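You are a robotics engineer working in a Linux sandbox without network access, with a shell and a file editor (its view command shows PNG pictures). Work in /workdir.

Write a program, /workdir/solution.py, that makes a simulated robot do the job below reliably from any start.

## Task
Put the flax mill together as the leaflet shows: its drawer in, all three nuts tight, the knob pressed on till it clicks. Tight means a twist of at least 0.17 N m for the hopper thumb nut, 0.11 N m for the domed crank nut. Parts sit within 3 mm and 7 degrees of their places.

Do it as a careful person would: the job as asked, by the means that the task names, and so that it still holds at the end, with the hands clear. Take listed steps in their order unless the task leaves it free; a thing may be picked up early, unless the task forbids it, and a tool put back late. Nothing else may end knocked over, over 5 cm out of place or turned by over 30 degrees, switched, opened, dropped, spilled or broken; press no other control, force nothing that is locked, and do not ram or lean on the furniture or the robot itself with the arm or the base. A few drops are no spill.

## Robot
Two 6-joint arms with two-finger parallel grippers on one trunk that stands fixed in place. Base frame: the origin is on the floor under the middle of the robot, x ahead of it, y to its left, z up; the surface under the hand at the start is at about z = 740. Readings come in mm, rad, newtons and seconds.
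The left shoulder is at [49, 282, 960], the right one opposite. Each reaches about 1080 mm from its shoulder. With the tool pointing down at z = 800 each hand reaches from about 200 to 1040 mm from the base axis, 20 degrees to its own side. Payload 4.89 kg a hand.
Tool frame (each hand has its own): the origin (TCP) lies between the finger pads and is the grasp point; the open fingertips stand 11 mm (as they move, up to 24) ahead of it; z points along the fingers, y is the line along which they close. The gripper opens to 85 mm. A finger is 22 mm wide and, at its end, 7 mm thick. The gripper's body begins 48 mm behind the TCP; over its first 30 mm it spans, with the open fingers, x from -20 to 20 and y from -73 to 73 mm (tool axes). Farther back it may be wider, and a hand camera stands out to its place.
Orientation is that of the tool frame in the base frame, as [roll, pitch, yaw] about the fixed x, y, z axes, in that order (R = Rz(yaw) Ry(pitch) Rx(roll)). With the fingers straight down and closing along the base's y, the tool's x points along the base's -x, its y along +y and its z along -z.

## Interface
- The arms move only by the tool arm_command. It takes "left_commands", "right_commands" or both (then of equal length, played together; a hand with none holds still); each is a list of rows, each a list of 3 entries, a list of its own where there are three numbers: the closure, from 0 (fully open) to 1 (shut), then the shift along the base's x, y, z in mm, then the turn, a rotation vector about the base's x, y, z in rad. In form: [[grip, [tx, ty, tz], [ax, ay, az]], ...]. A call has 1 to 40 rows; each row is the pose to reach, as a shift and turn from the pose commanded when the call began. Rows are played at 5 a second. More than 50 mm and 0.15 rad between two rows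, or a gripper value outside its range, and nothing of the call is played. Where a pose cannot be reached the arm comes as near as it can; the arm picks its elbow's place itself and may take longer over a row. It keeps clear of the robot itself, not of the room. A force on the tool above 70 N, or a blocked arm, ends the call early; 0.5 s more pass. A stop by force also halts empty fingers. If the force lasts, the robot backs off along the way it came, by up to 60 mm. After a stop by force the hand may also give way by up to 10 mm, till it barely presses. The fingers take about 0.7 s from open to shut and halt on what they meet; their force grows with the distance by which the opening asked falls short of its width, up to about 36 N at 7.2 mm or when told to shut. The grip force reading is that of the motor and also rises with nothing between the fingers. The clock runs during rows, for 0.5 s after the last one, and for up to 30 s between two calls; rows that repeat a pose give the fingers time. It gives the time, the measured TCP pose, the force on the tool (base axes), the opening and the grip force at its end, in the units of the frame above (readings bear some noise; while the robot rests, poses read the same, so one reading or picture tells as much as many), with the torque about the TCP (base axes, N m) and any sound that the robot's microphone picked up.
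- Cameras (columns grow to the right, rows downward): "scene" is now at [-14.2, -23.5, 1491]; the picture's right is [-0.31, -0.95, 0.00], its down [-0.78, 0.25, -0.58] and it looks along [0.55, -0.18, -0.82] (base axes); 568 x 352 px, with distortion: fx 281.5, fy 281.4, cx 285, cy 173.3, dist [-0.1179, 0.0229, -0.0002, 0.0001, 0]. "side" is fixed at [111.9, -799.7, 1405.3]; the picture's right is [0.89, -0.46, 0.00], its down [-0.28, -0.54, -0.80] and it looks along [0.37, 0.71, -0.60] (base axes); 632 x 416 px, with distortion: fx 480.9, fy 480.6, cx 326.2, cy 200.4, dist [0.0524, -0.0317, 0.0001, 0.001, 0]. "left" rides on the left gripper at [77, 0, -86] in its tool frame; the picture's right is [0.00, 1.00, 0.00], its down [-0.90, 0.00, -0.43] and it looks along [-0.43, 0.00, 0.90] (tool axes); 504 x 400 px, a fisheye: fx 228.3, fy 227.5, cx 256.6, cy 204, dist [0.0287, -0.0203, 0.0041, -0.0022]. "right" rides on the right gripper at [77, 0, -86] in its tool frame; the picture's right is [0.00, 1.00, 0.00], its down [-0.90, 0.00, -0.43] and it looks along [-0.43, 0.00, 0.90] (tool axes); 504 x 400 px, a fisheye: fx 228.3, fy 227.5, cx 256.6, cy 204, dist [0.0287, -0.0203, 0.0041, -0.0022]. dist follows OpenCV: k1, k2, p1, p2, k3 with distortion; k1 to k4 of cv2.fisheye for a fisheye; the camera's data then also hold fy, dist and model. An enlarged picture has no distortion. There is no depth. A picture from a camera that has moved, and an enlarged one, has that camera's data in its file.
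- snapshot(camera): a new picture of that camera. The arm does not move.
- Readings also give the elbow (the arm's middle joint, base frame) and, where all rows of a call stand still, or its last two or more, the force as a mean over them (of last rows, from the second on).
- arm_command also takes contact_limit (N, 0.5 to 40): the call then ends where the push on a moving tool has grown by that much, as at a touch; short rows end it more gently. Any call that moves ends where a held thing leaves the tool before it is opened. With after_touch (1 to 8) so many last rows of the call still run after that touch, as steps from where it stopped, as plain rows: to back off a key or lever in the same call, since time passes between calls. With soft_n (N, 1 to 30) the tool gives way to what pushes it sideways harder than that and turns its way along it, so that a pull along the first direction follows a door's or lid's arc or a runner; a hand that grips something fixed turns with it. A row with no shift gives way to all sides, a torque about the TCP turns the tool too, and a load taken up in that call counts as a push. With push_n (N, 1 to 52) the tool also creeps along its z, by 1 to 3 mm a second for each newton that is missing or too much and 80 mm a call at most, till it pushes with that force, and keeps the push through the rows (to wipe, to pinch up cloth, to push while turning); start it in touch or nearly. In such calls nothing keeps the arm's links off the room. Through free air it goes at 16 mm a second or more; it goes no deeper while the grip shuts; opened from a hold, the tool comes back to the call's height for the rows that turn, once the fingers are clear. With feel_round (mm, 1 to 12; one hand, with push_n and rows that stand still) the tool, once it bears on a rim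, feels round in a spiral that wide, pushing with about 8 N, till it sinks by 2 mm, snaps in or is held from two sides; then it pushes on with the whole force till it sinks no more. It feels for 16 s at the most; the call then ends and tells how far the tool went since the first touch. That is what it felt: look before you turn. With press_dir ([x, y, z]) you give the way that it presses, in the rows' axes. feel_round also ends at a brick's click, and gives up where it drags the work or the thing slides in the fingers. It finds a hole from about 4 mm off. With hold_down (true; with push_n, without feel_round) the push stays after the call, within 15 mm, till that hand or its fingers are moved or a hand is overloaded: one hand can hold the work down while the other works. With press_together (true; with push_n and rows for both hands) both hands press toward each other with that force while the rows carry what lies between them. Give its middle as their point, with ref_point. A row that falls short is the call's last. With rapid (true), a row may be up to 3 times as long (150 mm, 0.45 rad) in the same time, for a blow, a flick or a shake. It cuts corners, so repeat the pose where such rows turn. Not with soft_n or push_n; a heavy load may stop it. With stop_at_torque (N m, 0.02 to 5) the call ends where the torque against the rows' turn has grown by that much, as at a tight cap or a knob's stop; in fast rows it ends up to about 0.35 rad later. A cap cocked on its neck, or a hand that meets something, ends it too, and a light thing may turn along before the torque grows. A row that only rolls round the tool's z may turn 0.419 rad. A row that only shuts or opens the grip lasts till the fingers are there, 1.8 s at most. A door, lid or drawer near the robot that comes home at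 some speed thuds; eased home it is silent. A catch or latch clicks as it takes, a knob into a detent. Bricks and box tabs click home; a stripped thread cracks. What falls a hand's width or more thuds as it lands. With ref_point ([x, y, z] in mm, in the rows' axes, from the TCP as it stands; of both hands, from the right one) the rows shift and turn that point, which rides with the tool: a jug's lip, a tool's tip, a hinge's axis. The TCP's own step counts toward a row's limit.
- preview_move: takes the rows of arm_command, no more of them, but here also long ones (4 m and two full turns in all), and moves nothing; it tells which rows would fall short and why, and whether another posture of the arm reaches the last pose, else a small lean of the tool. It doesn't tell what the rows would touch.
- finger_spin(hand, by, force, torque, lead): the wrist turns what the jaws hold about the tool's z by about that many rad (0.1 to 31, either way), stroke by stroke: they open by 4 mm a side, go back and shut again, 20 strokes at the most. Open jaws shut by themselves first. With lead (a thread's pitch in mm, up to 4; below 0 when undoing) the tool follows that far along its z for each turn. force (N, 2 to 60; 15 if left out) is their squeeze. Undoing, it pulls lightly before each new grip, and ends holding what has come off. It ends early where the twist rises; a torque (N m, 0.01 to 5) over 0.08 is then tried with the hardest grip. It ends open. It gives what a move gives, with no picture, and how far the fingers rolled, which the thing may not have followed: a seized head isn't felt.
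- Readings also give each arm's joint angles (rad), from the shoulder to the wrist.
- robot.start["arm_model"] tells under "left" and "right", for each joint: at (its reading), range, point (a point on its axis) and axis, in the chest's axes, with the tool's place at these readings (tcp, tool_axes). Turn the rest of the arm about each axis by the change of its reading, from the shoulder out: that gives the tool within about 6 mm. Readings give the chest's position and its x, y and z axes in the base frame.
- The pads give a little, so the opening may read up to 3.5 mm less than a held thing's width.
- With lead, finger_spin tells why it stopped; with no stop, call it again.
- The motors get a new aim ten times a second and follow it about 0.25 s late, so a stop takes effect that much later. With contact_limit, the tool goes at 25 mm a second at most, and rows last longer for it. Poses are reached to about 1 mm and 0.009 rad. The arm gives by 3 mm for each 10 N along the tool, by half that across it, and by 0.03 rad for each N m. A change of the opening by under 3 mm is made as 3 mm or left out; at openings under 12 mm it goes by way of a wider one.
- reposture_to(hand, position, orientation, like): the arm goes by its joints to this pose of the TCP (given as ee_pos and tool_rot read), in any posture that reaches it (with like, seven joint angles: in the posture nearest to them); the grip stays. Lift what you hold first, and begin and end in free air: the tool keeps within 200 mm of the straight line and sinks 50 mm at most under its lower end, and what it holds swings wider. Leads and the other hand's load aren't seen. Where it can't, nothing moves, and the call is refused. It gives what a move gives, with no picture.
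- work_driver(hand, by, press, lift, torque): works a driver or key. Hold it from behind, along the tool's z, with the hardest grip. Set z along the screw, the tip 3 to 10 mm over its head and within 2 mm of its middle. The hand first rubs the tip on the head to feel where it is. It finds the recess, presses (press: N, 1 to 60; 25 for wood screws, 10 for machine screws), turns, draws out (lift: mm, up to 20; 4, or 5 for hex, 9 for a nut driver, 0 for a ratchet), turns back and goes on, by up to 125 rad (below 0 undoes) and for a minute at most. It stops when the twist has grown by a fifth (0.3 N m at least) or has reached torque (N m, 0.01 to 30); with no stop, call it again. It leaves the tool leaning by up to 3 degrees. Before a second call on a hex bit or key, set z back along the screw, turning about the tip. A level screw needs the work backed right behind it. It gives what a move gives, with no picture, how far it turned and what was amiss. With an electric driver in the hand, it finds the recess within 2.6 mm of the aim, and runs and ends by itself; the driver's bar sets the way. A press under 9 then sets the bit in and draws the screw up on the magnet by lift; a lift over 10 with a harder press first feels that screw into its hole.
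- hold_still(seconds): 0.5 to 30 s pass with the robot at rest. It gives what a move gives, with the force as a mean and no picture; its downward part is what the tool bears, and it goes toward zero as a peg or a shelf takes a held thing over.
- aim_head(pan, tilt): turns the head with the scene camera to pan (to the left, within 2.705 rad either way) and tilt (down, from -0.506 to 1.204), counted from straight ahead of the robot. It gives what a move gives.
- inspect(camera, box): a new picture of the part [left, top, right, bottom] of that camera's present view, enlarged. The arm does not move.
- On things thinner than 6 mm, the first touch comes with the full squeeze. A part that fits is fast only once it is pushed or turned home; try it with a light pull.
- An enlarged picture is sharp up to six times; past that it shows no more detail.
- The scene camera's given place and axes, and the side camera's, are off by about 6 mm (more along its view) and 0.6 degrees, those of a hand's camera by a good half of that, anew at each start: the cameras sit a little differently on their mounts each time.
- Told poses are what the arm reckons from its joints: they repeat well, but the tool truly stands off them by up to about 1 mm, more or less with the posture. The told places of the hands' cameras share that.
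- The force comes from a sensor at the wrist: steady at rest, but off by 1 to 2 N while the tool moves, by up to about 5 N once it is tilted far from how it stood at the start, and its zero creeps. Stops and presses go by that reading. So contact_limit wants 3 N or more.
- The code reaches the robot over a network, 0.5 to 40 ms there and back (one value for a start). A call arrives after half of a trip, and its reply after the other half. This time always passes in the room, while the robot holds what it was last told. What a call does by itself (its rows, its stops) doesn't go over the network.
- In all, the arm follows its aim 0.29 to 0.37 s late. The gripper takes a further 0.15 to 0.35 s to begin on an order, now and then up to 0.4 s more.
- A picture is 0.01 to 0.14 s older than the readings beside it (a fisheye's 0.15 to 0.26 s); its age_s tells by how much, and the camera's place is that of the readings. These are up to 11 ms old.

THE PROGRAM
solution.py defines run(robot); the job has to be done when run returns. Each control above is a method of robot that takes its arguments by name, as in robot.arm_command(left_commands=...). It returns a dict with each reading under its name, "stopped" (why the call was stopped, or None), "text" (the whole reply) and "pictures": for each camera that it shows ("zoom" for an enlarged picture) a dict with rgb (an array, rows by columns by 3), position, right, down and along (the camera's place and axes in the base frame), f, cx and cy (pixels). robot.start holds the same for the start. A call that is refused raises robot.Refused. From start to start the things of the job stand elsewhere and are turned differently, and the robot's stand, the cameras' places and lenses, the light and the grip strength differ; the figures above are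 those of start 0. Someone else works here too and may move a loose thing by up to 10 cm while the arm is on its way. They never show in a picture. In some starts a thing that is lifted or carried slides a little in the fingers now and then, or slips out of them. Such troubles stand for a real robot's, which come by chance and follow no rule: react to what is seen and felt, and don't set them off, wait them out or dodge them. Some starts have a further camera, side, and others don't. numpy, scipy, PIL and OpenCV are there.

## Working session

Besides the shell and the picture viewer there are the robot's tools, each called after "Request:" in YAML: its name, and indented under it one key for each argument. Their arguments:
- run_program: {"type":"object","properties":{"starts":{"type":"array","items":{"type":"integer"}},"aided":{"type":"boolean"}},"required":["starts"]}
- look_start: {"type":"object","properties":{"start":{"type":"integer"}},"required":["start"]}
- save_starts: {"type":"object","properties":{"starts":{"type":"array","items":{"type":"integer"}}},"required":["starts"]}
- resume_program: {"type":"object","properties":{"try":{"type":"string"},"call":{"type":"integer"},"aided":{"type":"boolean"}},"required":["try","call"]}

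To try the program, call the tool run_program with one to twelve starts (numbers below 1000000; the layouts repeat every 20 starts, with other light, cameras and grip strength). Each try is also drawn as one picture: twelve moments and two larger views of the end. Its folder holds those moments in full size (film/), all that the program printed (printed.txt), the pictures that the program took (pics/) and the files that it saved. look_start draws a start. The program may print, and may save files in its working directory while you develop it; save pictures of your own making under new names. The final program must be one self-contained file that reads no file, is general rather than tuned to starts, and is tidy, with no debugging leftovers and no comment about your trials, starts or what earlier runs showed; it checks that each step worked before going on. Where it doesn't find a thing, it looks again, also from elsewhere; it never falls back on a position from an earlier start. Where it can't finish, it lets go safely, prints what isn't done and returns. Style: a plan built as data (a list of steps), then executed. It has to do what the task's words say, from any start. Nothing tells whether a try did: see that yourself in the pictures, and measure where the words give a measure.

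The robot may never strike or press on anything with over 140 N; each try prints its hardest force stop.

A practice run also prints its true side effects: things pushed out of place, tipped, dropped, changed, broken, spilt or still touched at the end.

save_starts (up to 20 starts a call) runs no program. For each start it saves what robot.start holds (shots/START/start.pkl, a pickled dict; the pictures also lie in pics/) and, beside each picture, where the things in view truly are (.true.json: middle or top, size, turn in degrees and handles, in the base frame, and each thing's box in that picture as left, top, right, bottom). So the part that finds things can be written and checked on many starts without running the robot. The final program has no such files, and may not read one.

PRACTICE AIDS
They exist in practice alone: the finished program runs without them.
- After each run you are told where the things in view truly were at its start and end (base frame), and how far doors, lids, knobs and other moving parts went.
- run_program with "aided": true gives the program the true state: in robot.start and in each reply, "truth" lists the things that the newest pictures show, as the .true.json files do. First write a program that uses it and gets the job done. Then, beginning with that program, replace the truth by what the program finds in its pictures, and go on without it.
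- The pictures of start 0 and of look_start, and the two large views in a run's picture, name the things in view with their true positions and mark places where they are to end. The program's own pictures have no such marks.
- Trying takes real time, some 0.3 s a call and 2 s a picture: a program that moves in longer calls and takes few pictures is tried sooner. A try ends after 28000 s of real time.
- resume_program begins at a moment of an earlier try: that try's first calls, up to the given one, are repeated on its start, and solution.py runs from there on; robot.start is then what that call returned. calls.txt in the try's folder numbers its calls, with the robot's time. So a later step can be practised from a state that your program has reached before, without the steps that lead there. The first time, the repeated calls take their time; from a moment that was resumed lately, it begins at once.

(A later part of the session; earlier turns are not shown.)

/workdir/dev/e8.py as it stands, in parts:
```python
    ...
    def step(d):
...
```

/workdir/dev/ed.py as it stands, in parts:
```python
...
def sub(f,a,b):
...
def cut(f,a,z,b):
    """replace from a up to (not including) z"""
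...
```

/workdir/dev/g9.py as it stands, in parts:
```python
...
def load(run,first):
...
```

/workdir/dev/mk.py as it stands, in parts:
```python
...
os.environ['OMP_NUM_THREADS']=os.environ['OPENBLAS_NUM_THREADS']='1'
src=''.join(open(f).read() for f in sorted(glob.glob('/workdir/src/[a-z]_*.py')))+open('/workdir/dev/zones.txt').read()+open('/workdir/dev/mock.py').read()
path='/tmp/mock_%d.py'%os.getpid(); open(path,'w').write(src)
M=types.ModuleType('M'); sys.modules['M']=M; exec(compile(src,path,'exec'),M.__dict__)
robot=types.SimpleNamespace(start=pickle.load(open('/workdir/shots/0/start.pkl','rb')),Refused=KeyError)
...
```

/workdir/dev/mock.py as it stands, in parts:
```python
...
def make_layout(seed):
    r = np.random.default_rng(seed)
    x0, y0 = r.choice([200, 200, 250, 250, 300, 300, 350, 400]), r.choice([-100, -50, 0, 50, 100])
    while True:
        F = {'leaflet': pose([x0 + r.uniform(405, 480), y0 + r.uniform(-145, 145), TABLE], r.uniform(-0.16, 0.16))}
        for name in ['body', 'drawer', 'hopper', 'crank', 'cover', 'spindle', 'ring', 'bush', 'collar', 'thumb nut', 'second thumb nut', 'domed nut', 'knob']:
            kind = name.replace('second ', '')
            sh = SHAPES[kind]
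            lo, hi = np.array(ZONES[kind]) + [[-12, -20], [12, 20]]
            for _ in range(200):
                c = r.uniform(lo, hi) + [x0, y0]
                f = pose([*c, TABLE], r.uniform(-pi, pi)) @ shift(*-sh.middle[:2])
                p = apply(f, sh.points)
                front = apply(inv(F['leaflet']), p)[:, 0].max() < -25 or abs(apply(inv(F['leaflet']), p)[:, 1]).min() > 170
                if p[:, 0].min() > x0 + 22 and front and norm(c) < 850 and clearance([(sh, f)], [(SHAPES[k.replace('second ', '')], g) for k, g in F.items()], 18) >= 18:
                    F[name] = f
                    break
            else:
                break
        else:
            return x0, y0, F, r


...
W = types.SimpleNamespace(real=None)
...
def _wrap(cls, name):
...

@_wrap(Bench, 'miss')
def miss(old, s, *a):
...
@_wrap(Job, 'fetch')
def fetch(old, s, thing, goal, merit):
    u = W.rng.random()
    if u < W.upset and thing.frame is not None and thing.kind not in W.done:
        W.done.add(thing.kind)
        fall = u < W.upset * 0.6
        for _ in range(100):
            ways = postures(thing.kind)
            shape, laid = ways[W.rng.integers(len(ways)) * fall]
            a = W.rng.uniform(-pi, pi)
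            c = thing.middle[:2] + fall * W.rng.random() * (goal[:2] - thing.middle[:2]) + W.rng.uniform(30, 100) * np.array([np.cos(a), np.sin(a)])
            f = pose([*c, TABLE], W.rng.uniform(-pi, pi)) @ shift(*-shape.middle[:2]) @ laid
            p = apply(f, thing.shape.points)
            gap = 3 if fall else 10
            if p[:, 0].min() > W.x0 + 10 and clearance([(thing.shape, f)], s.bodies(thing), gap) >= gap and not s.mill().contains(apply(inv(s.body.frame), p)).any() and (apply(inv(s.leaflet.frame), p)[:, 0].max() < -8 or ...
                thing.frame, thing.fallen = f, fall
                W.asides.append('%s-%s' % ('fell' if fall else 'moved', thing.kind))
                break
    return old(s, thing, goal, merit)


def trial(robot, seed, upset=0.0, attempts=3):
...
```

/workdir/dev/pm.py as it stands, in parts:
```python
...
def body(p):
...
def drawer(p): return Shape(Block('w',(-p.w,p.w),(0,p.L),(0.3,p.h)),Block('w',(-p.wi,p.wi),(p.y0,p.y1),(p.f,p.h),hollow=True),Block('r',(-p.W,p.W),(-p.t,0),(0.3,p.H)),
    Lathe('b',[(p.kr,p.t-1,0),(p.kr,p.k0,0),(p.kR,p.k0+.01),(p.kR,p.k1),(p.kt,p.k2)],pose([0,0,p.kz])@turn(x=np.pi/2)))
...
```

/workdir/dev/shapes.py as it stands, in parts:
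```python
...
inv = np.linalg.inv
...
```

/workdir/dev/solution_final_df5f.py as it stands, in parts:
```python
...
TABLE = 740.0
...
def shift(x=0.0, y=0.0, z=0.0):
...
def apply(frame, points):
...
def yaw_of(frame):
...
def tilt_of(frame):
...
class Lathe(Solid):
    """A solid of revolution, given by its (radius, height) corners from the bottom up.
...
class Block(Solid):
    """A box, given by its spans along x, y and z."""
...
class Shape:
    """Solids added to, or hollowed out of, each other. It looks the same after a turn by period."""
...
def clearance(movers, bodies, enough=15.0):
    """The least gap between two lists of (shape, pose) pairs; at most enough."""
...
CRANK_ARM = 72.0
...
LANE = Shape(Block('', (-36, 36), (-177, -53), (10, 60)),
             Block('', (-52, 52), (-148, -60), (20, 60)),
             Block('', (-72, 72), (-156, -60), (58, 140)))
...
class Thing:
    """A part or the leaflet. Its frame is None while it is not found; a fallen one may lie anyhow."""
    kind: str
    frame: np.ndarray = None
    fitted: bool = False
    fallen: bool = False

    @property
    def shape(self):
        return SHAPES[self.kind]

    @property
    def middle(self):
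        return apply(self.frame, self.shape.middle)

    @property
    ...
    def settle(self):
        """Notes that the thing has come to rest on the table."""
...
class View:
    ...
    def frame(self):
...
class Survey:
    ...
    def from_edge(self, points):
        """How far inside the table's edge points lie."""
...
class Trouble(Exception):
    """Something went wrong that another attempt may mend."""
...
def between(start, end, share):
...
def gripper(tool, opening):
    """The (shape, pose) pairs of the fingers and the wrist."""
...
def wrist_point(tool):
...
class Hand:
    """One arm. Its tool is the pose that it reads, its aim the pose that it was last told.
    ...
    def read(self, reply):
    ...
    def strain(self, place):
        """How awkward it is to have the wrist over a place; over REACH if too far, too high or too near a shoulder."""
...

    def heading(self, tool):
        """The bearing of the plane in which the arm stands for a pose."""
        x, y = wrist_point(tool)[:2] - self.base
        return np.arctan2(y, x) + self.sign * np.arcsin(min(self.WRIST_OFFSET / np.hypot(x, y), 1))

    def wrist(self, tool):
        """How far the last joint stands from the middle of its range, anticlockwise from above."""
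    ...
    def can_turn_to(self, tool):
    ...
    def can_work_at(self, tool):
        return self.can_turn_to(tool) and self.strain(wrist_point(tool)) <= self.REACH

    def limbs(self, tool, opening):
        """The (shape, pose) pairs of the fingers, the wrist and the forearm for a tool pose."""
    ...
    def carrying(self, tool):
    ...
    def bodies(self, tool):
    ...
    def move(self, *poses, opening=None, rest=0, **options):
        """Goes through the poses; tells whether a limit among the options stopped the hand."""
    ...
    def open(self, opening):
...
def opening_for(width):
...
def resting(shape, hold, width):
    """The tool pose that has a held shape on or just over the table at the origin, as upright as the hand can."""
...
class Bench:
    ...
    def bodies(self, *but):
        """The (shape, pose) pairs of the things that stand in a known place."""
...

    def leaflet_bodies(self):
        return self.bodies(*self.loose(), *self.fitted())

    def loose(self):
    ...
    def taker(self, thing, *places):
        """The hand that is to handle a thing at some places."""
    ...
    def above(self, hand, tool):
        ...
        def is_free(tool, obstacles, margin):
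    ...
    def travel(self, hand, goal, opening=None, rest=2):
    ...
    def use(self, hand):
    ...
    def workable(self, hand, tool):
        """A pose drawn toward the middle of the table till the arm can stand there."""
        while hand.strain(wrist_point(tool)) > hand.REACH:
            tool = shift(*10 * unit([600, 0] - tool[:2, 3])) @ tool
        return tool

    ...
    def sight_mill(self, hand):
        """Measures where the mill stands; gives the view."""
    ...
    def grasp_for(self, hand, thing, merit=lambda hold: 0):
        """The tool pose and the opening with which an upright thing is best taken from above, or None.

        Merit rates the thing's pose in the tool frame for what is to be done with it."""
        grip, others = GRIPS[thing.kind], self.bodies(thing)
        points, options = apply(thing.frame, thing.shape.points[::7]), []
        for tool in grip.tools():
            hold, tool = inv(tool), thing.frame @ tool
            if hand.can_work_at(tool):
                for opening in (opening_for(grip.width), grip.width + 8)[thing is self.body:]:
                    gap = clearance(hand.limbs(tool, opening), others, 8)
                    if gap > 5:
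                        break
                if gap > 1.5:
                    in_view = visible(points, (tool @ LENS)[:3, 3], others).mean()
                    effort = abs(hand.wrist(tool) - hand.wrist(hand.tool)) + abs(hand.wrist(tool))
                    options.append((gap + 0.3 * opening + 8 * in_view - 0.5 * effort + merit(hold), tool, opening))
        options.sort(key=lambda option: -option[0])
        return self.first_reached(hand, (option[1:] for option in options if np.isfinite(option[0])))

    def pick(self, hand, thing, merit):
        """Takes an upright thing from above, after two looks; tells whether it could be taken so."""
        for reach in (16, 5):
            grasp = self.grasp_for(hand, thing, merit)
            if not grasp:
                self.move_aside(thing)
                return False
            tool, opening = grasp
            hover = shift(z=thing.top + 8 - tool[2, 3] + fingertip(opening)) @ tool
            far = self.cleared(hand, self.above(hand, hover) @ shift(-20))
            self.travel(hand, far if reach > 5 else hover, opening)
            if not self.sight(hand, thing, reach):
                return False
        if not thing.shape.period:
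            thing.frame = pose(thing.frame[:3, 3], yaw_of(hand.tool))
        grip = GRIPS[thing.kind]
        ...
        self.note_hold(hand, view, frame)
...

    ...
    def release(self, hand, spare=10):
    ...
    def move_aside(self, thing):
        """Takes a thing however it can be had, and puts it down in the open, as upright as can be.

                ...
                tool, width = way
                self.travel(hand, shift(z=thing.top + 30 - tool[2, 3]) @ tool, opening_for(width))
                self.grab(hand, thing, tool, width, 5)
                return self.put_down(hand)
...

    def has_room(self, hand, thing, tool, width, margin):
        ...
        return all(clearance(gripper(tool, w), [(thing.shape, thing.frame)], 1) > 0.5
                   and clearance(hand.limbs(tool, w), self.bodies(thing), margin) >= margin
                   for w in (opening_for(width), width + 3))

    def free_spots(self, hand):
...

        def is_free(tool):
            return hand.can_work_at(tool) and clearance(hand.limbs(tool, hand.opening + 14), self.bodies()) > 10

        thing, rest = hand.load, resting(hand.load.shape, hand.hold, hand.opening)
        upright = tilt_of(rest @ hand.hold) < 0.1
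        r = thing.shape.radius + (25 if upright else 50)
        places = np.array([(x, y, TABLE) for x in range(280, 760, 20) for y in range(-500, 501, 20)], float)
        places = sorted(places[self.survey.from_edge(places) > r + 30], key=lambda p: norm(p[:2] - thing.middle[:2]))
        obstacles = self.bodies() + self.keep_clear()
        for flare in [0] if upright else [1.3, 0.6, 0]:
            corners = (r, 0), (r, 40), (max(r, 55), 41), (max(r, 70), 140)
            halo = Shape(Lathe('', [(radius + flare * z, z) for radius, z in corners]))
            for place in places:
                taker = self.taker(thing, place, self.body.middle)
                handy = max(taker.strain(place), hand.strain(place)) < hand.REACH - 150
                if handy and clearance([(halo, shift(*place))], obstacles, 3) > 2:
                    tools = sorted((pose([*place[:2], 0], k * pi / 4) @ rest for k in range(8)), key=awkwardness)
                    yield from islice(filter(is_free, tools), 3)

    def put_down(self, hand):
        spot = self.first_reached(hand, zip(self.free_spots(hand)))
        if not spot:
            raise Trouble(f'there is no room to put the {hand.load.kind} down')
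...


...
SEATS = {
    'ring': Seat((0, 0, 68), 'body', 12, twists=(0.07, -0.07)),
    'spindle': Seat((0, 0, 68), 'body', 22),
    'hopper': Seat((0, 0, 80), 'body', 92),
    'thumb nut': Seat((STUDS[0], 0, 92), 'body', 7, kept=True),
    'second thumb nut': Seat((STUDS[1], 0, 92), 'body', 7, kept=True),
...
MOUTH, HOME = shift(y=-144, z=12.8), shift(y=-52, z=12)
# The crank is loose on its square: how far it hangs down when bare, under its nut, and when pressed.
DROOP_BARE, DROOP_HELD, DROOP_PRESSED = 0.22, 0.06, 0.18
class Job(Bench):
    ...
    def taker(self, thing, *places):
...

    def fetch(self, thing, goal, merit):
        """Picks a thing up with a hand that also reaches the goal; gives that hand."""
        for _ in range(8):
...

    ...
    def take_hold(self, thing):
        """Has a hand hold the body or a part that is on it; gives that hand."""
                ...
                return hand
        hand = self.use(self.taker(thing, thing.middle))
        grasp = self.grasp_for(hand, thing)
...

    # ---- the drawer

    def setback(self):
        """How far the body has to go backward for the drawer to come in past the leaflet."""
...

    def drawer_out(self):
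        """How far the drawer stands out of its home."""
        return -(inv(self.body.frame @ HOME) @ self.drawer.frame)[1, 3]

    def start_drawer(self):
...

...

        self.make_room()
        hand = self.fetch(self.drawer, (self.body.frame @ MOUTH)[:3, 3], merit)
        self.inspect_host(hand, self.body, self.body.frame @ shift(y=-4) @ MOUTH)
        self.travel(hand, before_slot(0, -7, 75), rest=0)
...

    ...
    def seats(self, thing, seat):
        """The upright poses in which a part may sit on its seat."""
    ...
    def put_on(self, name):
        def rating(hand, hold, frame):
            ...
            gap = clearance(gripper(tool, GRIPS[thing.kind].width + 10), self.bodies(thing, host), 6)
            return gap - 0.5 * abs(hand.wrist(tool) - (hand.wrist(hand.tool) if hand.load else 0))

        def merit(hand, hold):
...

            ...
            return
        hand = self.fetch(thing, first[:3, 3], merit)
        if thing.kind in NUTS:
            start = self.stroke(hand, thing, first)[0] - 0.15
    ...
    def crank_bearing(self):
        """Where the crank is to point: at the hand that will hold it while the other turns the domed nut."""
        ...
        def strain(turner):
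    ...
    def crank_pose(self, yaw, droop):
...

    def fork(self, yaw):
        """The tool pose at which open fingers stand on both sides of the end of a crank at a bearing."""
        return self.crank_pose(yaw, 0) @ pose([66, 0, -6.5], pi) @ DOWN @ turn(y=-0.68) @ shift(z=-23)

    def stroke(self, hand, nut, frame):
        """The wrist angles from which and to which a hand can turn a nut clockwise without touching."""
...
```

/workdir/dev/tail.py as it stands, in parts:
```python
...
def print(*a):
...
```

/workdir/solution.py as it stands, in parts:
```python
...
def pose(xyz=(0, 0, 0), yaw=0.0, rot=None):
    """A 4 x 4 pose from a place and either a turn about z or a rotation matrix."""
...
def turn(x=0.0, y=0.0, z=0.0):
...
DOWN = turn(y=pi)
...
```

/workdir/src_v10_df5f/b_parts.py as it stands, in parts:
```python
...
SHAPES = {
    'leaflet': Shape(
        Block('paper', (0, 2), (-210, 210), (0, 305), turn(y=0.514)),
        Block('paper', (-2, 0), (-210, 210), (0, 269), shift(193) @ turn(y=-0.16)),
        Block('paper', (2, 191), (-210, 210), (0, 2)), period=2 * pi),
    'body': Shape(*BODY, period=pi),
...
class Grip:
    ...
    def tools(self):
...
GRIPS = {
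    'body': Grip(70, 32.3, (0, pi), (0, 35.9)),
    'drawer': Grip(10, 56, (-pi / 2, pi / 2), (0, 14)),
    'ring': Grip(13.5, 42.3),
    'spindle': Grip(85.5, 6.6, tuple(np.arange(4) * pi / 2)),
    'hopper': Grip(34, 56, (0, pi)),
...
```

```bash
cd /workdir && (timeout 560 python3 dev/mk.py 8 56 > /tmp/a.txt 2>&1 & timeout 560 python3 dev/mk.py 56 104 > /tmp/b.txt 2>&1; wait); cat > dev/sum.py <<'E'
import sys,re
blocks=re.split(r'\n(?=\S)',''.join(open(f).read() for f in sys.argv[1:]).strip())
print(len(blocks),'layouts;',sum(b.startswith('FAIL') for b in blocks),'fail')
for b in blocks:
    if '\n' in b or not b.startswith('ok'): print('\n'.join(l[:210] for l in b.split('\n')[:5]))
E
python3 dev/sum.py /tmp/a.txt /tmp/b.txt
```

```text
96 layouts; 4 fail
ok 12 x0 300 body [ 483. -171.] 61 cpu 12 
    HIT crank put_on>inspect_host
FAIL 13 x0 400 body [521. 232.] 41 cpu 10 
    18 the way is out of the right arm's reach [press_knob>press_on] right [577. 281. 936.] -> [578. 282. 971.] 
    18 the way is out of the right arm's reach [start_afresh>let_go] right [577. 281. 936.] -> [577. 281. 970.] 
FAIL 35 x0 200 body [ 325. -252.] -17 cpu 9 cover,drawer,drawer,drawer,drawer,drawer,drawer,drawer,drawer,drawer,drawer,drawer,drawer,drawer,drawer,drawer,drawer,drawer,drawer,drawer,drawer,drawer,drawer,drawer
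    1 the drawer could not be picked up [start_drawer] 
FAIL 55 x0 400 body [615. 164.] 74 cpu 9 
    18 the way is out of the right arm's reach [press_knob>press_on] right [637. 236. 936.] -> [637. 237. 971.] 
    18 the way is out of the right arm's reach [start_afresh>let_go] right [637. 236. 936.] -> [637. 236. 971.] 
FAIL 80 x0 400 body [637. -73.] 50 cpu 8 thumb nut,drawer,drawer,drawer,drawer,drawer,drawer,drawer,drawer,drawer,drawer,drawer,drawer,drawer,drawer,drawer,drawer,drawer,drawer,drawer,drawer,drawer,drawer,drawe
    1 the drawer could not be picked up [start_drawer] 
ok 94 x0 200 body [ 378. -159.] 23 cpu 12 crank,thumb nut,knob
    HIT crank put_on>inspect_host
    HIT crank put_on>pick
ok 100 x0 350 body [675. 109.] 104 cpu 13 thumb nut,collar,domed nut,knob
    HIT crank put_on>inspect_host
    HIT crank put_on>pick
```

```bash
cd /workdir && cat > dev/md.py <<'E'
import sys; sys.path.insert(0,'/workdir/dev')
from mk import M,robot
import numpy as np
print(robot.start['arm_model']['left']['range'])
for seed in (13,55):
    M.trial(robot,seed,attempts=1); h=M.W.job.hands[1]; print(seed,'wrist %.2f'%h.wrist(h.tool))
for seed in (35,80):
    M.trial(robot,seed,attempts=1); j=M.W.job; print(seed,'leaflet',j.leaflet.frame[:2,3],'setback',j.setback(),'body',j.body.frame[:2,3],'mouth',(j.body.frame@M.MOUTH)[:2,3],'drawer',j.drawer.middle)
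    for h in j.hands:
        print(' ',h.side,'strain goal',round(h.strain((j.body.frame@M.MOUTH)[:3,3])),'drawer',round(h.strain(j.drawer.middle)))
        for t in M.GRIPS['drawer'].tools():
            tool=j.body.frame@M.shift(y=-4)@M.MOUTH@t
            print('    ',tool[:3,3],'wrist %.2f strain %.0f gap %.1f'%(h.wrist(tool),h.strain(M.wrist_point(tool)),M.clearance(M.gripper(tool,70),j.bodies(j.drawer))), 'pick wrist %.2f'%h.wrist(j.drawer.frame@t))
E
timeout 200 python3 dev/md.py; sed -n '/^class Grip/,/^}/p' src/b_parts.py; grep -n "^LANE" -A2 src/b_parts.py
```

```text
[[-2.96706, 2.96706], [-1.65806, 1.95477], [0.0, 0.0], [0.03491, 2.86234], [-1.15192, 4.76475], [-2.96706, 2.96706], [-3.05433, 3.05433]]
13 wrist -0.06
55 wrist -0.21
35 leaflet [639.  76.] setback 0 body [ 325. -252.] mouth [ 283. -390.] drawer [400. 200. 761.]
  left strain goal 1547 drawer 405
     [ 286. -380.  783.] wrist -0.73 strain 1521 gap 15.0 pick wrist 1.76
     [ 286. -380.  783.] wrist 2.41 strain 1521 gap 15.0 pick wrist -1.38
  right strain goal 1115 drawer 707
     [ 286. -380.  783.] wrist -1.42 strain 1089 gap 15.0 pick wrist 0.68
     [ 286. -380.  783.] wrist 1.72 strain 1089 gap 15.0 pick wrist -2.47
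80 leaflet [806. -84.] setback 0 body [637. -73.] mouth [ 746. -166.] drawer [700. 360. 761.]
  left strain goal 902 drawer 642
     [ 739. -160.  783.] wrist -0.15 strain 892 gap 15.0 pick wrist 1.43
     [ 739. -160.  783.] wrist 2.99 strain 892 gap 15.0 pick wrist -1.72
  right strain goal 731 drawer 1009
     [ 739. -160.  783.] wrist -0.88 strain 727 gap 15.0 pick wrist 0.81
     [ 739. -160.  783.] wrist 2.26 strain 727 gap 15.0 pick wrist -2.33
class Grip:
    """How a part is held from above: the fingertips' height on it, its width there, the ways in
    which the fingers may close (0 is along its y) and the point between them."""
    tips: float
    width: float
    yaws: tuple = tuple(np.arange(24) * pi / 12)
    at: tuple = (0, 0)

    def tools(self):
        return [pose([*self.at, self.tips + fingertip(self.width)], yaw) @ DOWN for yaw in self.yaws]


GRIPS = {
    'body': Grip(70, 32.3, (0, pi), (0, 35.9)),
    'drawer': Grip(10, 56, (-pi / 2, pi / 2), (0, 14)),
    'ring': Grip(13.5, 42.3),
    'spindle': Grip(85.5, 6.6, tuple(np.arange(4) * pi / 2)),
    'hopper': Grip(34, 56, (0, pi)),
    'thumb nut': Grip(4.5, 22.4),
    'bush': Grip(11.5, 22),
    'cover': Grip(1.8, 57.7),
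    'collar': Grip(2, 26.2),
    'crank': Grip(1.5, 13.6, (0, pi), (26, 0)),
    'domed nut': Grip(3, 23.6),
    'knob': Grip(14, 27.6),
}
89:LANE = Shape(Block('', (-36, 36), (-177, -53), (10, 60)),
90-             Block('', (-52, 52), (-148, -60), (20, 60)),
91-             Block('', (-72, 72), (-156, -60), (58, 140)))
```

```bash
cd /workdir && cat > dev/md.py <<'E'
import sys; sys.path.insert(0,'/workdir/dev')
from mk import M,robot
import numpy as np
for seed in (13,55):
    M.trial(robot,seed,attempts=1); h=M.W.job.hands[1]; t=h.tool; print(seed,h.base,h.shoulder,t[:3,3],M.wrist_point(t),h.limbs(t,50)[2][1][:3,3],np.linalg.norm(h.limbs(t,50)[2][1][:3,3]-h.shoulder),h.strain(M.wrist_point(t)))
old=M.Hand.play
def play(s,rows,**o):
    n=set(M.W.notes); a=s.aim; r=old(s,rows,**o)
    if M.W.notes-n:
        c=M.W.job.crank
        print(M.W.notes-n,s.load and s.load.kind,c.fitted,a[:3,3],s.aim[:3,3],[round(M.clearance([b],[(c.shape,c.frame)],5),1) for b in s.bodies(a)],[round(M.clearance([b],[(c.shape,c.frame)],5),1) for b in s.bodies(s.aim)])
    return r
M.Hand.play=play
for seed in (12,94): M.trial(robot,seed,attempts=1)
E
timeout 200 python3 dev/md.py
```

```text
13 [  60. -420.] [  60. -420.  960.] [577. 281. 936.] [ 588.  291. 1178.] [ 611.  125. 1184.] 806.9412227977302 894.9356500241761
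55 [  60. -420.] [  60. -420.  960.] [637. 236. 936.] [ 641.  249. 1178.] [ 651.   83. 1183.] 807.5058454628232 895.8423505271569
{'HIT crank put_on>inspect_host'} domed nut True [424. -38. 767.] [ 405. -152.  954.] [5, np.float64(5.0), np.float64(5.0), 5] [np.float64(5.0), 5, 5, np.float64(5.0)]
{'HIT crank put_on>pick'} None True [377. -50. 957.] [360. -40. 803.] [np.float64(5.0), 5, 5] [np.float64(0.7), np.float64(2.2), np.float64(5.0)]
{'HIT crank put_on>inspect_host'} knob True [360. -40. 778.] [ 371. -116.  972.] [np.float64(5.0), np.float64(5.0), np.float64(5.0), 5] [np.float64(5.0), 5, 5, np.float64(5.0)]
```

```bash
cd /workdir && cat dev/ed.py | head -20 && sed -n 84,92p src/b_parts.py && sed -n "/'crank': /,+6p" src/b_parts.py | head -12 && grep -n "CRANK_ARM" src/b_parts.py && python3 - <<'E'
import sys; sys.path.insert(0,'/workdir')
import solution as S, numpy as np
print(S.SHAPES['crank'].low,S.SHAPES['crank'].high,S.SHAPES['body'].low,S.SHAPES['body'].high)
f=S.pose([66,0,-6.5],np.pi)@S.DOWN@S.turn(y=-0.68)@S.shift(z=-23); print(S.wrist_point(f))
E
```

```text
A,B,C,D,E,F=[f'/workdir/src/{x}.py' for x in ('a_geometry','b_parts','c_vision','d_hand','e_bench','f_job')]
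T='/workdir/dev/tail.py'
def sub(f,a,b):
    s=open(f).read(); assert s.count(a)==1,(f,a[:60],s.count(a)); open(f,'w').write(s.replace(a,b))
def cut(f,a,z,b):
    """replace from a up to (not including) z"""
    s=open(f).read(); assert s.count(a)==1,(f,a[:60],s.count(a)); i=s.index(a); j=s.index(z,i+1); open(f,'w').write(s[:i]+b+s[j:])
    'domed nut': Shape(
        Lathe('brass', [(7.3, 0.3), (7.3, 3), (11.5, 3.01), (11.6, 4, 0), (11.6, 12.6, 0), (8, 16.5, 0), (3, 18, 0)]),
        socket('brass', 3.3, 10)),
}
SLOT = Shape(Block('wood', (-29.2, 29.2), (-52.3, -52), (12, 50)))
LANE = Shape(Block('', (-36, 36), (-177, -53), (10, 60)),
             Block('', (-52, 52), (-148, -60), (20, 60)),
             Block('', (-72, 72), (-156, -60), (58, 140)))
NUTS = ('thumb nut', 'domed nut')
    'crank': Shape(
        Lathe('green', [(11.5, 0.3, 0), (11.5, 8.5, 0)]),
        Lathe('green', [(9.7, 0.3, 0), (9.7, 8.5, 0)], shift(CRANK_ARM)),
        Block('green', (0, CRANK_ARM), (-7.3, 0), (0.3, 8.5), turn(z=0.02)),
        Block('green', (0, CRANK_ARM), (0, 7.3), (0.3, 8.5), turn(z=-0.02)),
        Block('green', (-3.83, 3.83), (-3.83, 3.83), (0, 8.5), hollow=True),
        Lathe('steel', [(3.45, 7.5, 0), (3.45, 24, 0), (2.4, 25)], shift(CRANK_ARM)), period=2 * pi),
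    'crank': Grip(1.5, 13.6, (0, pi), (26, 0)),
    'domed nut': Grip(3, 23.6),
    'knob': Grip(14, 27.6),
}

23:CRANK_ARM = 72.0
60:        Lathe('green', [(9.7, 0.3, 0), (9.7, 8.5, 0)], shift(CRANK_ARM)),
61:        Block('green', (0, CRANK_ARM), (-7.3, 0), (0.3, 8.5), turn(z=0.02)),
62:        Block('green', (0, CRANK_ARM), (0, 7.3), (0.3, 8.5), turn(z=-0.02)),
64:        Lathe('steel', [(3.45, 7.5, 0), (3.45, 24, 0), (2.4, 25)], shift(CRANK_ARM)), period=2 * pi),
162:    'crank': [((36, 0, 4.5), 13, ALONG_Y), ((CRANK_ARM, 0, 21), 6.9, ALONG_X)],
[-11.49482539 -11.49482539   0.3       ] [81.69563533 11.49482539 25.        ] [-82. -52.   0.] [82. 52. 99.]
[ 2.32630151e+02 -2.04063082e-14  1.99556770e+02]
```

```bash
cd /workdir && cat > dev/ed5.py <<'E'
from ed import *
sub(B,"NUTS = ('thumb nut', 'domed nut')\n","UNDER_CRANK = Shape(Block('', (0, CRANK_ARM + 10), (-10, 10), (-130, 0)))\nNUTS = ('thumb nut', 'domed nut')\n")
sub(B,'''    """A part or the leaflet. Its frame is None while it is not found; a fallen one may lie anyhow."""
''','''    """A part or the leaflet. Its frame is None while it is not found; a fallen one may lie anyhow.

    Its goals are the places to which one hand has to bring it."""
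''')
sub(B,"    fallen: bool = False\n","    fallen: bool = False\n    goals: tuple = ()\n")
sub(D,"    def heading(self, tool):\n",'''    def covers(self, *places, spare=0):
        return max(map(self.strain, places)) <= self.REACH - spare

    def heading(self, tool):
''')
sub(D,"self.can_turn_to(tool) and self.strain(wrist_point(tool)) <= self.REACH","self.can_turn_to(tool) and self.covers(wrist_point(tool))")
sub(E,"        while hand.strain(wrist_point(tool)) > hand.REACH:","        while not hand.covers(wrist_point(tool)):")
sub(E,"    def leaflet_bodies(self):\n",'''    def obstacles(self, *but):
        """What a hand that comes straight down has to stay out of: the bodies, and the room under the crank."""
        crank = self.things['crank']
        under = [(UNDER_CRANK, pose(crank.frame[:3, 3], yaw_of(crank.frame)))] if crank.fitted else []
        return self.bodies(*but) + under

    def leaflet_bodies(self):
''')
sub(E,"gap = clearance(hand.limbs(tool, opening), others, 8)","gap = clearance(hand.limbs(tool, opening), self.obstacles(thing), 8)")
sub(E,"clearance(hand.limbs(tool, w), self.bodies(thing), margin)","clearance(hand.limbs(tool, w), self.obstacles(thing), margin)")
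sub(E,"hand.opening + 14), self.bodies()) > 10","hand.opening + 14), self.obstacles()) > 10")
sub(E,"        obstacles = self.bodies() + self.keep_clear()\n","        obstacles, goals = self.obstacles() + self.keep_clear(), thing.goals or [self.body.middle]\n")
cut(E,"                taker = self.taker(thing, place, self.body.middle)\n","                if handy and",'''                taker = self.taker(thing, place, *goals)
                handy = all(h.covers(place, spare=150) for h in (hand, taker)) and taker.covers(*thing.goals, place)
''')
cut(F,"    def fetch(self, thing, goal, merit):\n","                self.move_aside(thing)\n",'''    def fetch(self, thing, merit):
        """Picks a thing up with a hand that also reaches its goals; gives that hand."""
        for _ in range(8):
            if thing.frame is None:
                raise Trouble(f'the {thing.kind} is not to be seen')
            hand = self.taker(thing, thing.middle, *thing.goals)
            if thing.fallen or not hand.covers(thing.middle, *thing.goals):
''')
cut(F,"    # ---- the drawer\n","    def drawer_out(self):\n",'''    # ---- room to work

    def is_handy(self, frame, spare):
        """Whether, with the body in a pose, the arms can work at its slot, all over its top and at the crank's end."""
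        def fork_wrist(hand):
            x, y = hand.base - frame[:2, 3]
            return frame[:3, 3] + wrist_point(turn(z=np.arctan2(y, x)) @ FORK)

        slot = apply(frame, [[0, -137, 0], [0, -90, 0]])
        top = apply(frame, [turn(z=k * pi / 4)[:3, 0] * CRANK_ARM for k in range(8)])
        return (slot[0, 0] > 236 and any(hand.covers(*slot, spare=spare) for hand in self.hands)
                and any(a.covers(*top, spare=spare) and b.covers(fork_wrist(b), spare=spare)
                        for a, b in (self.hands, self.hands[::-1])))

    def berth(self):
        """The nearest pose for the body in which it is handy and the drawer comes in past the leaflet."""
        frame, shape, leaflet = self.body.frame, self.body.shape, self.leaflet_bodies()
        if self.is_handy(frame, 0) and clearance([(LANE, frame)], leaflet) > 5:
            return frame
        for x, y in sorted(product(range(-180, 181, 10), repeat=2), key=lambda step: np.hypot(1.5 * step[0], step[1])):
            berth = frame @ shift(x, y)
            if (self.is_handy(berth, 40) and self.survey.from_edge(apply(berth, shape.points)).min() > 15
                    and clearance([(LANE, berth)], leaflet) > 12 and clearance([(shape, berth)], leaflet, 45) > 40):
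                return berth
        raise Trouble('there is no place for the body with room to work at it')

    def keep_clear(self):
        """The room that loose things must stay out of: the drawer's way in, and the body's way to its berth."""
        if self.drawer.fitted:
            return []
        frame, berth = self.body.frame, self.berth()
        shares = [] if berth is frame else np.linspace(0, 1, 5)
        return [(LANE, berth)] + [(self.body.shape, between(frame, berth, share)) for share in shares]

    def make_room(self):
        for _ in range(20):
            room = self.keep_clear()
            in_the_way = [t for t in self.loose() if t.frame is not None
                          and clearance([(t.shape, t.frame)], room[t is self.drawer:]) < 6]
            if in_the_way:
                self.move_aside(max(in_the_way, key=lambda t: t.top))
            elif self.berth() is not self.body.frame:
                self.slide_body(self.berth())
            else:
                return
        raise Trouble('the way to the slot stays blocked')

    def slide_body(self, berth):
        """Takes the body by the wall of its pocket and slides it over the table."""
        self.body.goals = (berth[:3, 3],)
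        hand = self.take_hold(self.body)
        hand.move(berth @ inv(hand.hold), contact_limit=25)
        self.release(hand, 8)
        self.body.settle()
        hand.move(self.above(hand, hand.aim), rest=2)
        self.sight_mill(hand)

    # ---- the drawer

''')
sub(F,"hand = self.use(self.taker(thing, thing.middle))","hand = self.use(self.taker(thing, thing.middle, *thing.goals))")
sub(F,"        hand = self.fetch(self.drawer, (self.body.frame @ MOUTH)[:3, 3], merit)\n","        self.drawer.goals = tuple(apply(self.body.frame, SLOT_WORK))\n        hand = self.fetch(self.drawer, merit)\n")
sub(F,"        slot = apply(frame, [[0, -137, 0], [0, -90, 0]])\n","        slot = apply(frame, SLOT_WORK)\n")
sub(F,"# The crank is loose on its square:","""# The ends of the stretch over which a hand works to put the drawer in.
SLOT_WORK = [(0, -137, 0), (0, -90, 0)]
# The tool pose, in the crank's frame, at which open fingers stand on both sides of its end.
FORK = pose([66, 0, -6.5], pi) @ DOWN @ turn(y=-0.68) @ shift(z=-23)
# The crank is loose on its square:""")
cut(F,"    def fork(self, yaw):\n","    def stroke(self",'''    def fork(self, yaw):
        return self.crank_pose(yaw, 0) @ FORK

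''')
sub(F,"        hand = self.fetch(thing, first[:3, 3], merit)\n","        thing.goals = first[:3, 3], apply(self.body.frame, seat.place)\n        hand = self.fetch(thing, merit)\n")
sub(F,"            return gap - 0.5 * abs(hand.wrist(tool) - (hand.wrist(hand.tool) if hand.load else 0))\n",
"""            cramped = abs(hand.wrist(tool)) > hand.WRIST_RANGE - 0.35
            return gap - 2 * cramped - 0.5 * abs(hand.wrist(tool) - (hand.wrist(hand.tool) if hand.load else 0))
""")
s=open('/workdir/dev/mock.py').read()
s=s.replace("def fetch(old, s, thing, goal, merit):\n","def fetch(old, s, thing, merit):\n    goal = thing.goals[0]\n").replace("old(s, thing, goal, merit)","old(s, thing, merit)")
s=s.replace("@_wrap(Bench, 'miss')","@_wrap(Job, 'slide_body')\ndef slide_body(old, s, berth):\n    W.asides.append('SLIDE%s' % (inv(s.body.frame) @ berth)[:2, 3])\n    return old(s, berth)\n\n\n@_wrap(Bench, 'miss')")
open('/workdir/dev/mock.py','w').write(s)
E
cd dev && python3 ed5.py && cd .. && (timeout 250 python3 dev/mk.py 13,35,12,4 - > /tmp/a.txt 2>&1 & timeout 250 python3 dev/mk.py 55,80,94,100 - > /tmp/b.txt 2>&1; wait); cat /tmp/a.txt /tmp/b.txt | cut -c1-220
```

```text
ok 13 x0 400 body [521. 232.] 41 cpu 11 knob
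ok 35 x0 200 body [ 325. -252.] -17 cpu 12 ring,cover,SLIDE[20. 60.]
ok 12 x0 300 body [ 483. -171.] 61 cpu 11 
ok 4 x0 300 body [541.  31.] 109 cpu 11 SLIDE[ 0. 20.]
ok 55 x0 400 body [615. 164.] 74 cpu 12 knob
FAIL 80 x0 400 body [637. -73.] 50 cpu 1 thumb nut,drawer
    1 there is no room to put the drawer down [start_drawer>move_aside>put_down] 
    1 there is no room to put the drawer down [start_afresh>let_go>put_down] 
ok 94 x0 200 body [ 378. -159.] 23 cpu 14 crank,thumb nut,knob
ok 100 x0 350 body [675. 109.] 104 cpu 15 thumb nut,collar,SLIDE[10. 60.],domed nut,knob
```

```bash
cd /workdir && cat > dev/ed6.py <<'E'
from ed import *
sub(E,"        for flare in [0] if upright else [1.3, 0.6, 0]:\n","        for spare, flare in product((150, 25), [0] if upright else [1.3, 0.6, 0]):\n")
sub(E,"h.covers(place, spare=150)","h.covers(place, spare=spare)")
E
cd dev && python3 ed6.py && cd .. && python3 dev/mk.py 80 - | cut -c1-200; (timeout 540 python3 dev/mk.py 104 146 > /tmp/a.txt 2>&1 & timeout 540 python3 dev/mk.py 200 236 0.25 > /tmp/b.txt 2>&1; wait); python3 dev/sum.py /tmp/a.txt; python3 dev/sum.py /tmp/b.txt | cut -c1-200
```

```text
FAIL 80 x0 400 body [637. -73.] 50 cpu 1 thumb nut,drawer
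    1 there is no room to put the drawer down [start_drawer>move_aside>put_down] 
    1 there is no room to put the drawer down [start_afresh>let_go>put_down] 
42 layouts; 0 fail
ok 127 x0 300 body [475. -95.] 166 cpu 11 knob,ring
    HIT body start_drawer>make_room>move_aside
36 layouts; 2 fail
ok 213 x0 200 body [393. 143.] 125 cpu 14 spindle,fell-ring,ring,ring,ring,moved-hopper,fell-thumb nut,thumb nut,moved-collar,domed nut
    8 there is no room for the fingers at the thumb nut [put_on>move_aside] 
ok 214 x0 200 body [410. -10.] 167 cpu 13 moved-hopper,moved-thumb nut,thumb nut,moved-bush,fell-knob,knob,knob
    HIT body put_on>move_aside
ok 215 x0 350 body [572. -75.] -16 cpu 12 fell-hopper,hopper,fell-knob,knob,knob
    HIT body put_on>move_aside
FAIL 225 x0 350 body [603. 168.] -36 cpu 31 cover,fell-drawer,drawer,drawer,drawer,drawer,drawer,drawer,drawer,drawer,drawer,drawer,drawer,drawer,drawer,drawer,drawer,drawer,drawer,drawer,drawer,drawe
    1 the drawer could not be picked up [start_drawer] 
FAIL 226 x0 400 body [ 642. -114.] -15 cpu 1 domed nut,drawer
    1 there is no room to put the drawer down [start_drawer>move_aside>put_down] 
    1 there is no room to put the drawer down [start_afresh>let_go>put_down] 
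```

```bash
cd /workdir && cat > dev/md.py <<'E'
import sys; sys.path.insert(0,'/workdir/dev')
from mk import M,robot
import numpy as np, cv2
tiles=[]
def draw(j,W):
    im=np.full((420,600,3),255,np.uint8); f=lambda p:(int(300-p[1]*0.5),int(420-(p[0]-150)*0.5))
    cv2.line(im,f((W.x0,-600)),f((W.x0,600)),(0,0,0))
    for h in j.hands:
        for r in (835,710,268): cv2.circle(im,f(h.base),r//2,(200,120,0) if h.sign>0 else (0,120,200))
    for sh,F in j.bodies()+j.keep_clear()[:1]+[b for h in j.hands for b in h.carrying(h.tool)]:
        for p in M.apply(F,sh.points)[::3]: cv2.circle(im,f(p),0,(0,160,0) if sh is M.LANE else (60,60,60))
    tiles.append(im)
for seed,u in ((80,0),(226,.25),(225,.25)):
    M.trial(robot,seed,u,attempts=1); j=M.W.job; draw(j,M.W)
    print(seed,j.drawer.middle,j.drawer.fallen,round(np.degrees(M.tilt_of(j.drawer.frame))),[[round(h.strain(g)) for g in j.drawer.goals] for h in j.hands],[h.load and h.load.kind for h in j.hands],M.SHAPES['drawer'].radius)
old=M.Hand.play
def play(s,rows,**o):
    n=set(M.W.notes); a=s.aim; r=old(s,rows,**o)
    if M.W.notes-n:
        c=M.W.job.body
        print(M.W.notes-n,s.load and s.load.kind,a[:3,3],s.aim[:3,3],round(np.degrees(M.tilt_of(s.aim@M.DOWN))),[[float(round(M.clearance([b],[(c.shape,c.frame)],9),1)) for b in s.bodies(t)] for _,t in rows[-7:]])
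    return r
M.Hand.play=play
for seed,u in ((127,0),(214,.25),(215,.25)): M.trial(robot,seed,u,attempts=1)
cv2.imwrite('/workdir/dev/m_lay.png',np.hstack(tiles))
E
timeout 200 python3 dev/md.py
```

```text
80 [684. 350. 761.] False 0 [[895, 848], [728, 707]] ['drawer', None] 66.2117814289874
226 [580. 270. 761.] False 0 [[861, 835], [573, 600]] ['drawer', None] 66.2117814289874
225 [660. 400. 800.] True 90 [[587, 587], [664, 710]] [None, None] 66.2117814289874
{'HIT body start_drawer>make_room>move_aside'} None [545.  20. 898.] [545.  20. 792.] 0 [[9.0, 9.0, 9.0], [9.0, 9.0, 9.0], [9.0, 9.0, 9.0], [9.0, 9.0, 9.0], [9.0, 9.0, 9.0], [9.0, 9.0, 9.0], [9.0, 9.0, 9.0]]
{'HIT body put_on>move_aside'} None [306.   7. 871.] [286.  -3. 798.] 45 [[9.0, 9.0, 9.0], [9.0, 9.0, 9.0], [9.0, 9.0, 9.0], [7.5, 9.0, 9.0], [5.0, 9.0, 9.0], [5.0, 9.0, 9.0], [5.0, 9.0, 9.0]]
{'HIT body put_on>move_aside'} None [ 400. -500. 1090.] [ 682. -136.  799.] 52 [[9.0, 9.0, 9.0], [9.0, 9.0, 9.0], [9.0, 9.0, 9.0], [6.6, 9.0, 9.0], [3.8, 9.0, 9.0], [3.8, 9.0, 9.0], [3.8, 9.0, 9.0]]
```

View /workdir/dev/m_lay.png

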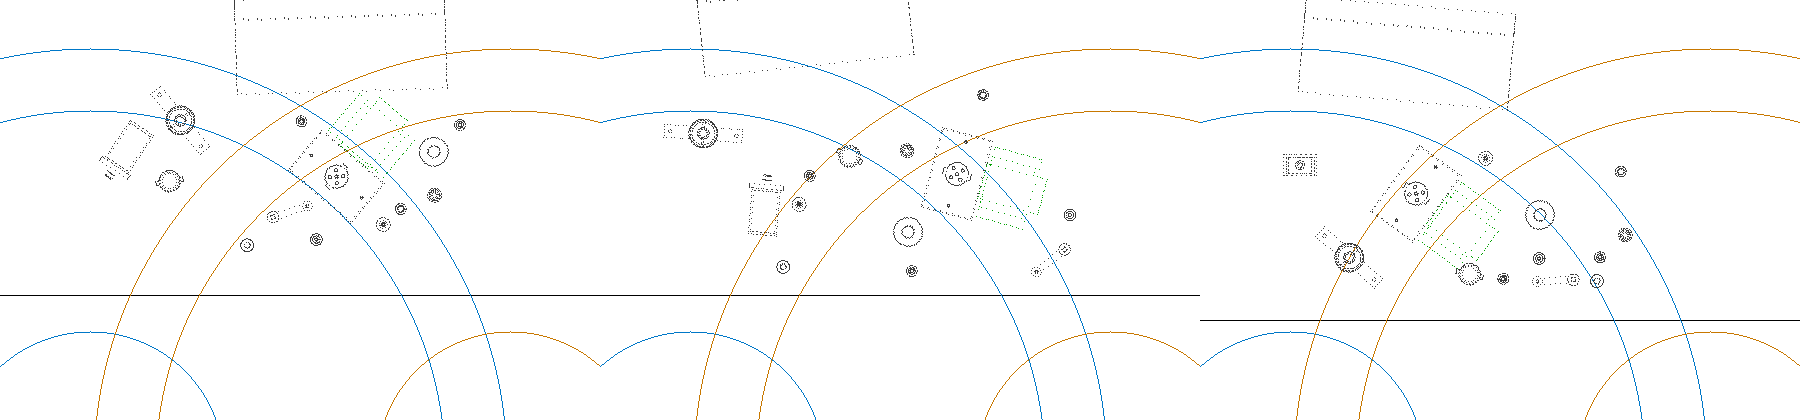

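```bash
cd /workdir && cat > dev/ed7.py <<'E'
from ed import *
cut(E,"        def is_free(tool):\n            return hand.can_work_at(tool)","    def put_down(self",'''        def is_free(tool):
            return (hand.can_work_at(tool) and clearance(hand.carrying(tool), obstacles) > 10
                    and clearance(hand.limbs(tool, hand.opening + 14), self.obstacles()) > 10)

        thing, rest = hand.load, resting(hand.load.shape, hand.hold, hand.opening)
        upright = tilt_of(rest @ hand.hold) < 0.1
        wide = thing.shape.radius + (25 if upright else 50)
        halos = [(wide, flare) for flare in ([0] if upright else [1.3, 0.6, 0])]
        places = np.array([(x, y, TABLE) for x in range(280, 760, 20) for y in range(-500, 501, 20)], float)
        places = places[np.argsort(norm(places[:, :2] - thing.middle[:2], axis=1))]
        obstacles, goals = self.obstacles() + self.keep_clear(), thing.goals or [self.body.middle]
        for spare, (r, flare) in [*product((150, 25), halos), (25, (wide / 2.5, 0))]:
            corners = (r, 0), (r, 40), (max(r, 55), 41), (max(r, 70), 140)
            halo = Shape(Lathe('', [(radius + flare * z, z) for radius, z in corners]))
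            for place in places[self.survey.from_edge(places) > r + 30]:
                taker = self.taker(thing, place, *goals)
                handy = all(h.covers(place, spare=spare) for h in (hand, taker)) and taker.covers(place, *thing.goals)
                if handy and clearance([(halo, shift(*place))], obstacles, 3) > 2:
                    tools = sorted((pose([*place[:2], 0], k * pi / 4) @ rest for k in range(8)), key=awkwardness)
                    yield from islice(filter(is_free, tools), 3)

''')
sub(E,"                self.travel(hand, shift(z=thing.top + 30 - tool[2, 3]) @ tool, opening_for(width))\n",
"                hand.open(opening_for(width))\n                self.travel(hand, shift(z=thing.top + 30 - tool[2, 3]) @ tool)\n")
s=open('/workdir/dev/mock.py').read()
s=s.replace("    while True:\n        F = {","    if seed >= 10000:\n        x0 = r.choice([200, 350, 400, 400])\n    while True:\n        F = {")
s=s.replace("                c = r.uniform(lo, hi) + [x0, y0]\n","                c = r.uniform(lo, hi) + [x0, y0]\n                if seed >= 10000 and name == 'body':\n                    u = r.beta(0.5, 0.5, 2)\n                    c = lo + u * (hi - lo) + [x0, y0]\n")
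open('/workdir/dev/mock.py','w').write(s)
E
cd dev && python3 ed7.py && cd .. && (python3 dev/mk.py 80,127 - > /tmp/a.txt & python3 dev/mk.py 226,214 - 0.25 > /tmp/b.txt; wait; cat /tmp/a.txt /tmp/b.txt | cut -c1-200); (timeout 500 python3 dev/mk.py 10000 10036 > /tmp/a.txt 2>&1 & timeout 500 python3 dev/mk.py 10036 10072 > /tmp/b.txt 2>&1; wait); python3 dev/sum.py /tmp/a.txt /tmp/b.txt | cut -c1-200; cat /tmp/a.txt /tmp/b.txt | grep -o "SLIDE[^]]*]" | tr '\n' ' '
```

```text
ok 80 x0 400 body [637. -73.] 50 cpu 12 thumb nut,drawer
ok 127 x0 300 body [475. -95.] 166 cpu 12 knob,ring
ok 226 x0 400 body [ 642. -114.] -15 cpu 13 domed nut,drawer,drawer,fell-ring,ring,ring,ring,fell-spindle,spindle,moved-cover
ok 214 x0 200 body [410. -10.] 167 cpu 12 moved-hopper,moved-thumb nut,thumb nut,moved-bush,fell-knob,knob,knob
72 layouts; 2 fail
FAIL 10035 x0 200 body [495. -79.] -54 cpu 10 domed nut,drawer,drawer,drawer
    1 there is no room for the fingers at the drawer [start_drawer>pick>move_aside] 
FAIL 10054 x0 400 body [ 568. -108.] -32 cpu 14 crank,crank,crank,crank,crank,crank,crank,crank,crank,crank,crank,crank,crank,crank,crank,crank,crank,crank,crank,crank,crank,crank,crank,crank
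    13 the crank could not be picked up [put_on] 
SLIDE[ 0. 10.] SLIDE[ 0. 30.] SLIDE[-10. -10.] SLIDE[ -0. 100.] SLIDE[20. 30.] SLIDE[-20.  60.] SLIDE[10. 40.] SLIDE[10. 40.] SLIDE[10. 70.] SLIDE[-10.  30.] 
```

```bash
cd /workdir && cat > dev/md.py <<'E'
import sys; sys.path.insert(0,'/workdir/dev')
from mk import M,robot
import numpy as np, cv2
tiles=[]
def draw(j,W):
    im=np.full((420,600,3),255,np.uint8); f=lambda p:(int(300-p[1]*0.5),int(420-(p[0]-150)*0.5))
    cv2.line(im,f((W.x0,-600)),f((W.x0,600)),(0,0,0))
    for h in j.hands:
        for r in (860,340,268): cv2.circle(im,f(h.base),r//2,(200,120,0) if h.sign>0 else (0,120,200))
    for sh,F in j.bodies()+j.keep_clear()[:1]+[b for h in j.hands for b in h.carrying(h.tool)]:
        for p in M.apply(F,sh.points)[::3]: cv2.circle(im,f(p),0,(0,160,0) if sh is M.LANE else (60,60,60))
    tiles.append(im)
M.trial(robot,10035,0,attempts=1); j=M.W.job; j.drawer.frame=M.W.F['drawer']; draw(j,M.W)
print(j.drawer.middle,[round(h.strain(j.drawer.middle)) for h in j.hands])
M.trial(robot,10054,0,attempts=1); j=M.W.job; draw(j,M.W)
c=j.crank; print(c.middle,j.turner.side,np.degrees(j.crank_bearing()),[[round(h.strain(g)) for g in (c.middle,*c.goals)] for h in j.hands])
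for h in j.hands:
  for t in M.GRIPS['crank'].tools():
    tool=j.seats(c,M.SEATS['crank'])[0]@t; print(h.side,'%.2f'%h.wrist(tool),'pick %.2f'%h.wrist(c.frame@t),h.can_work_at(c.frame@t),M.clearance(h.limbs(c.frame@t,28),j.obstacles(c)))
cv2.imwrite('/workdir/dev/m_lay.png',np.hstack(tiles))
E
timeout 200 python3 dev/md.py
```

```text
[404.  41. 761.] [511, 574]
[580. 220. 753.] right 133.8993828207875 [[557, 732, 732], [824, 596, 596]]
left 2.95 pick 0.13 True 15.0
left -0.19 pick -3.02 False 15.0
right 1.97 pick -0.73 True 15.0
right -1.17 pick 2.41 True 15.0
```

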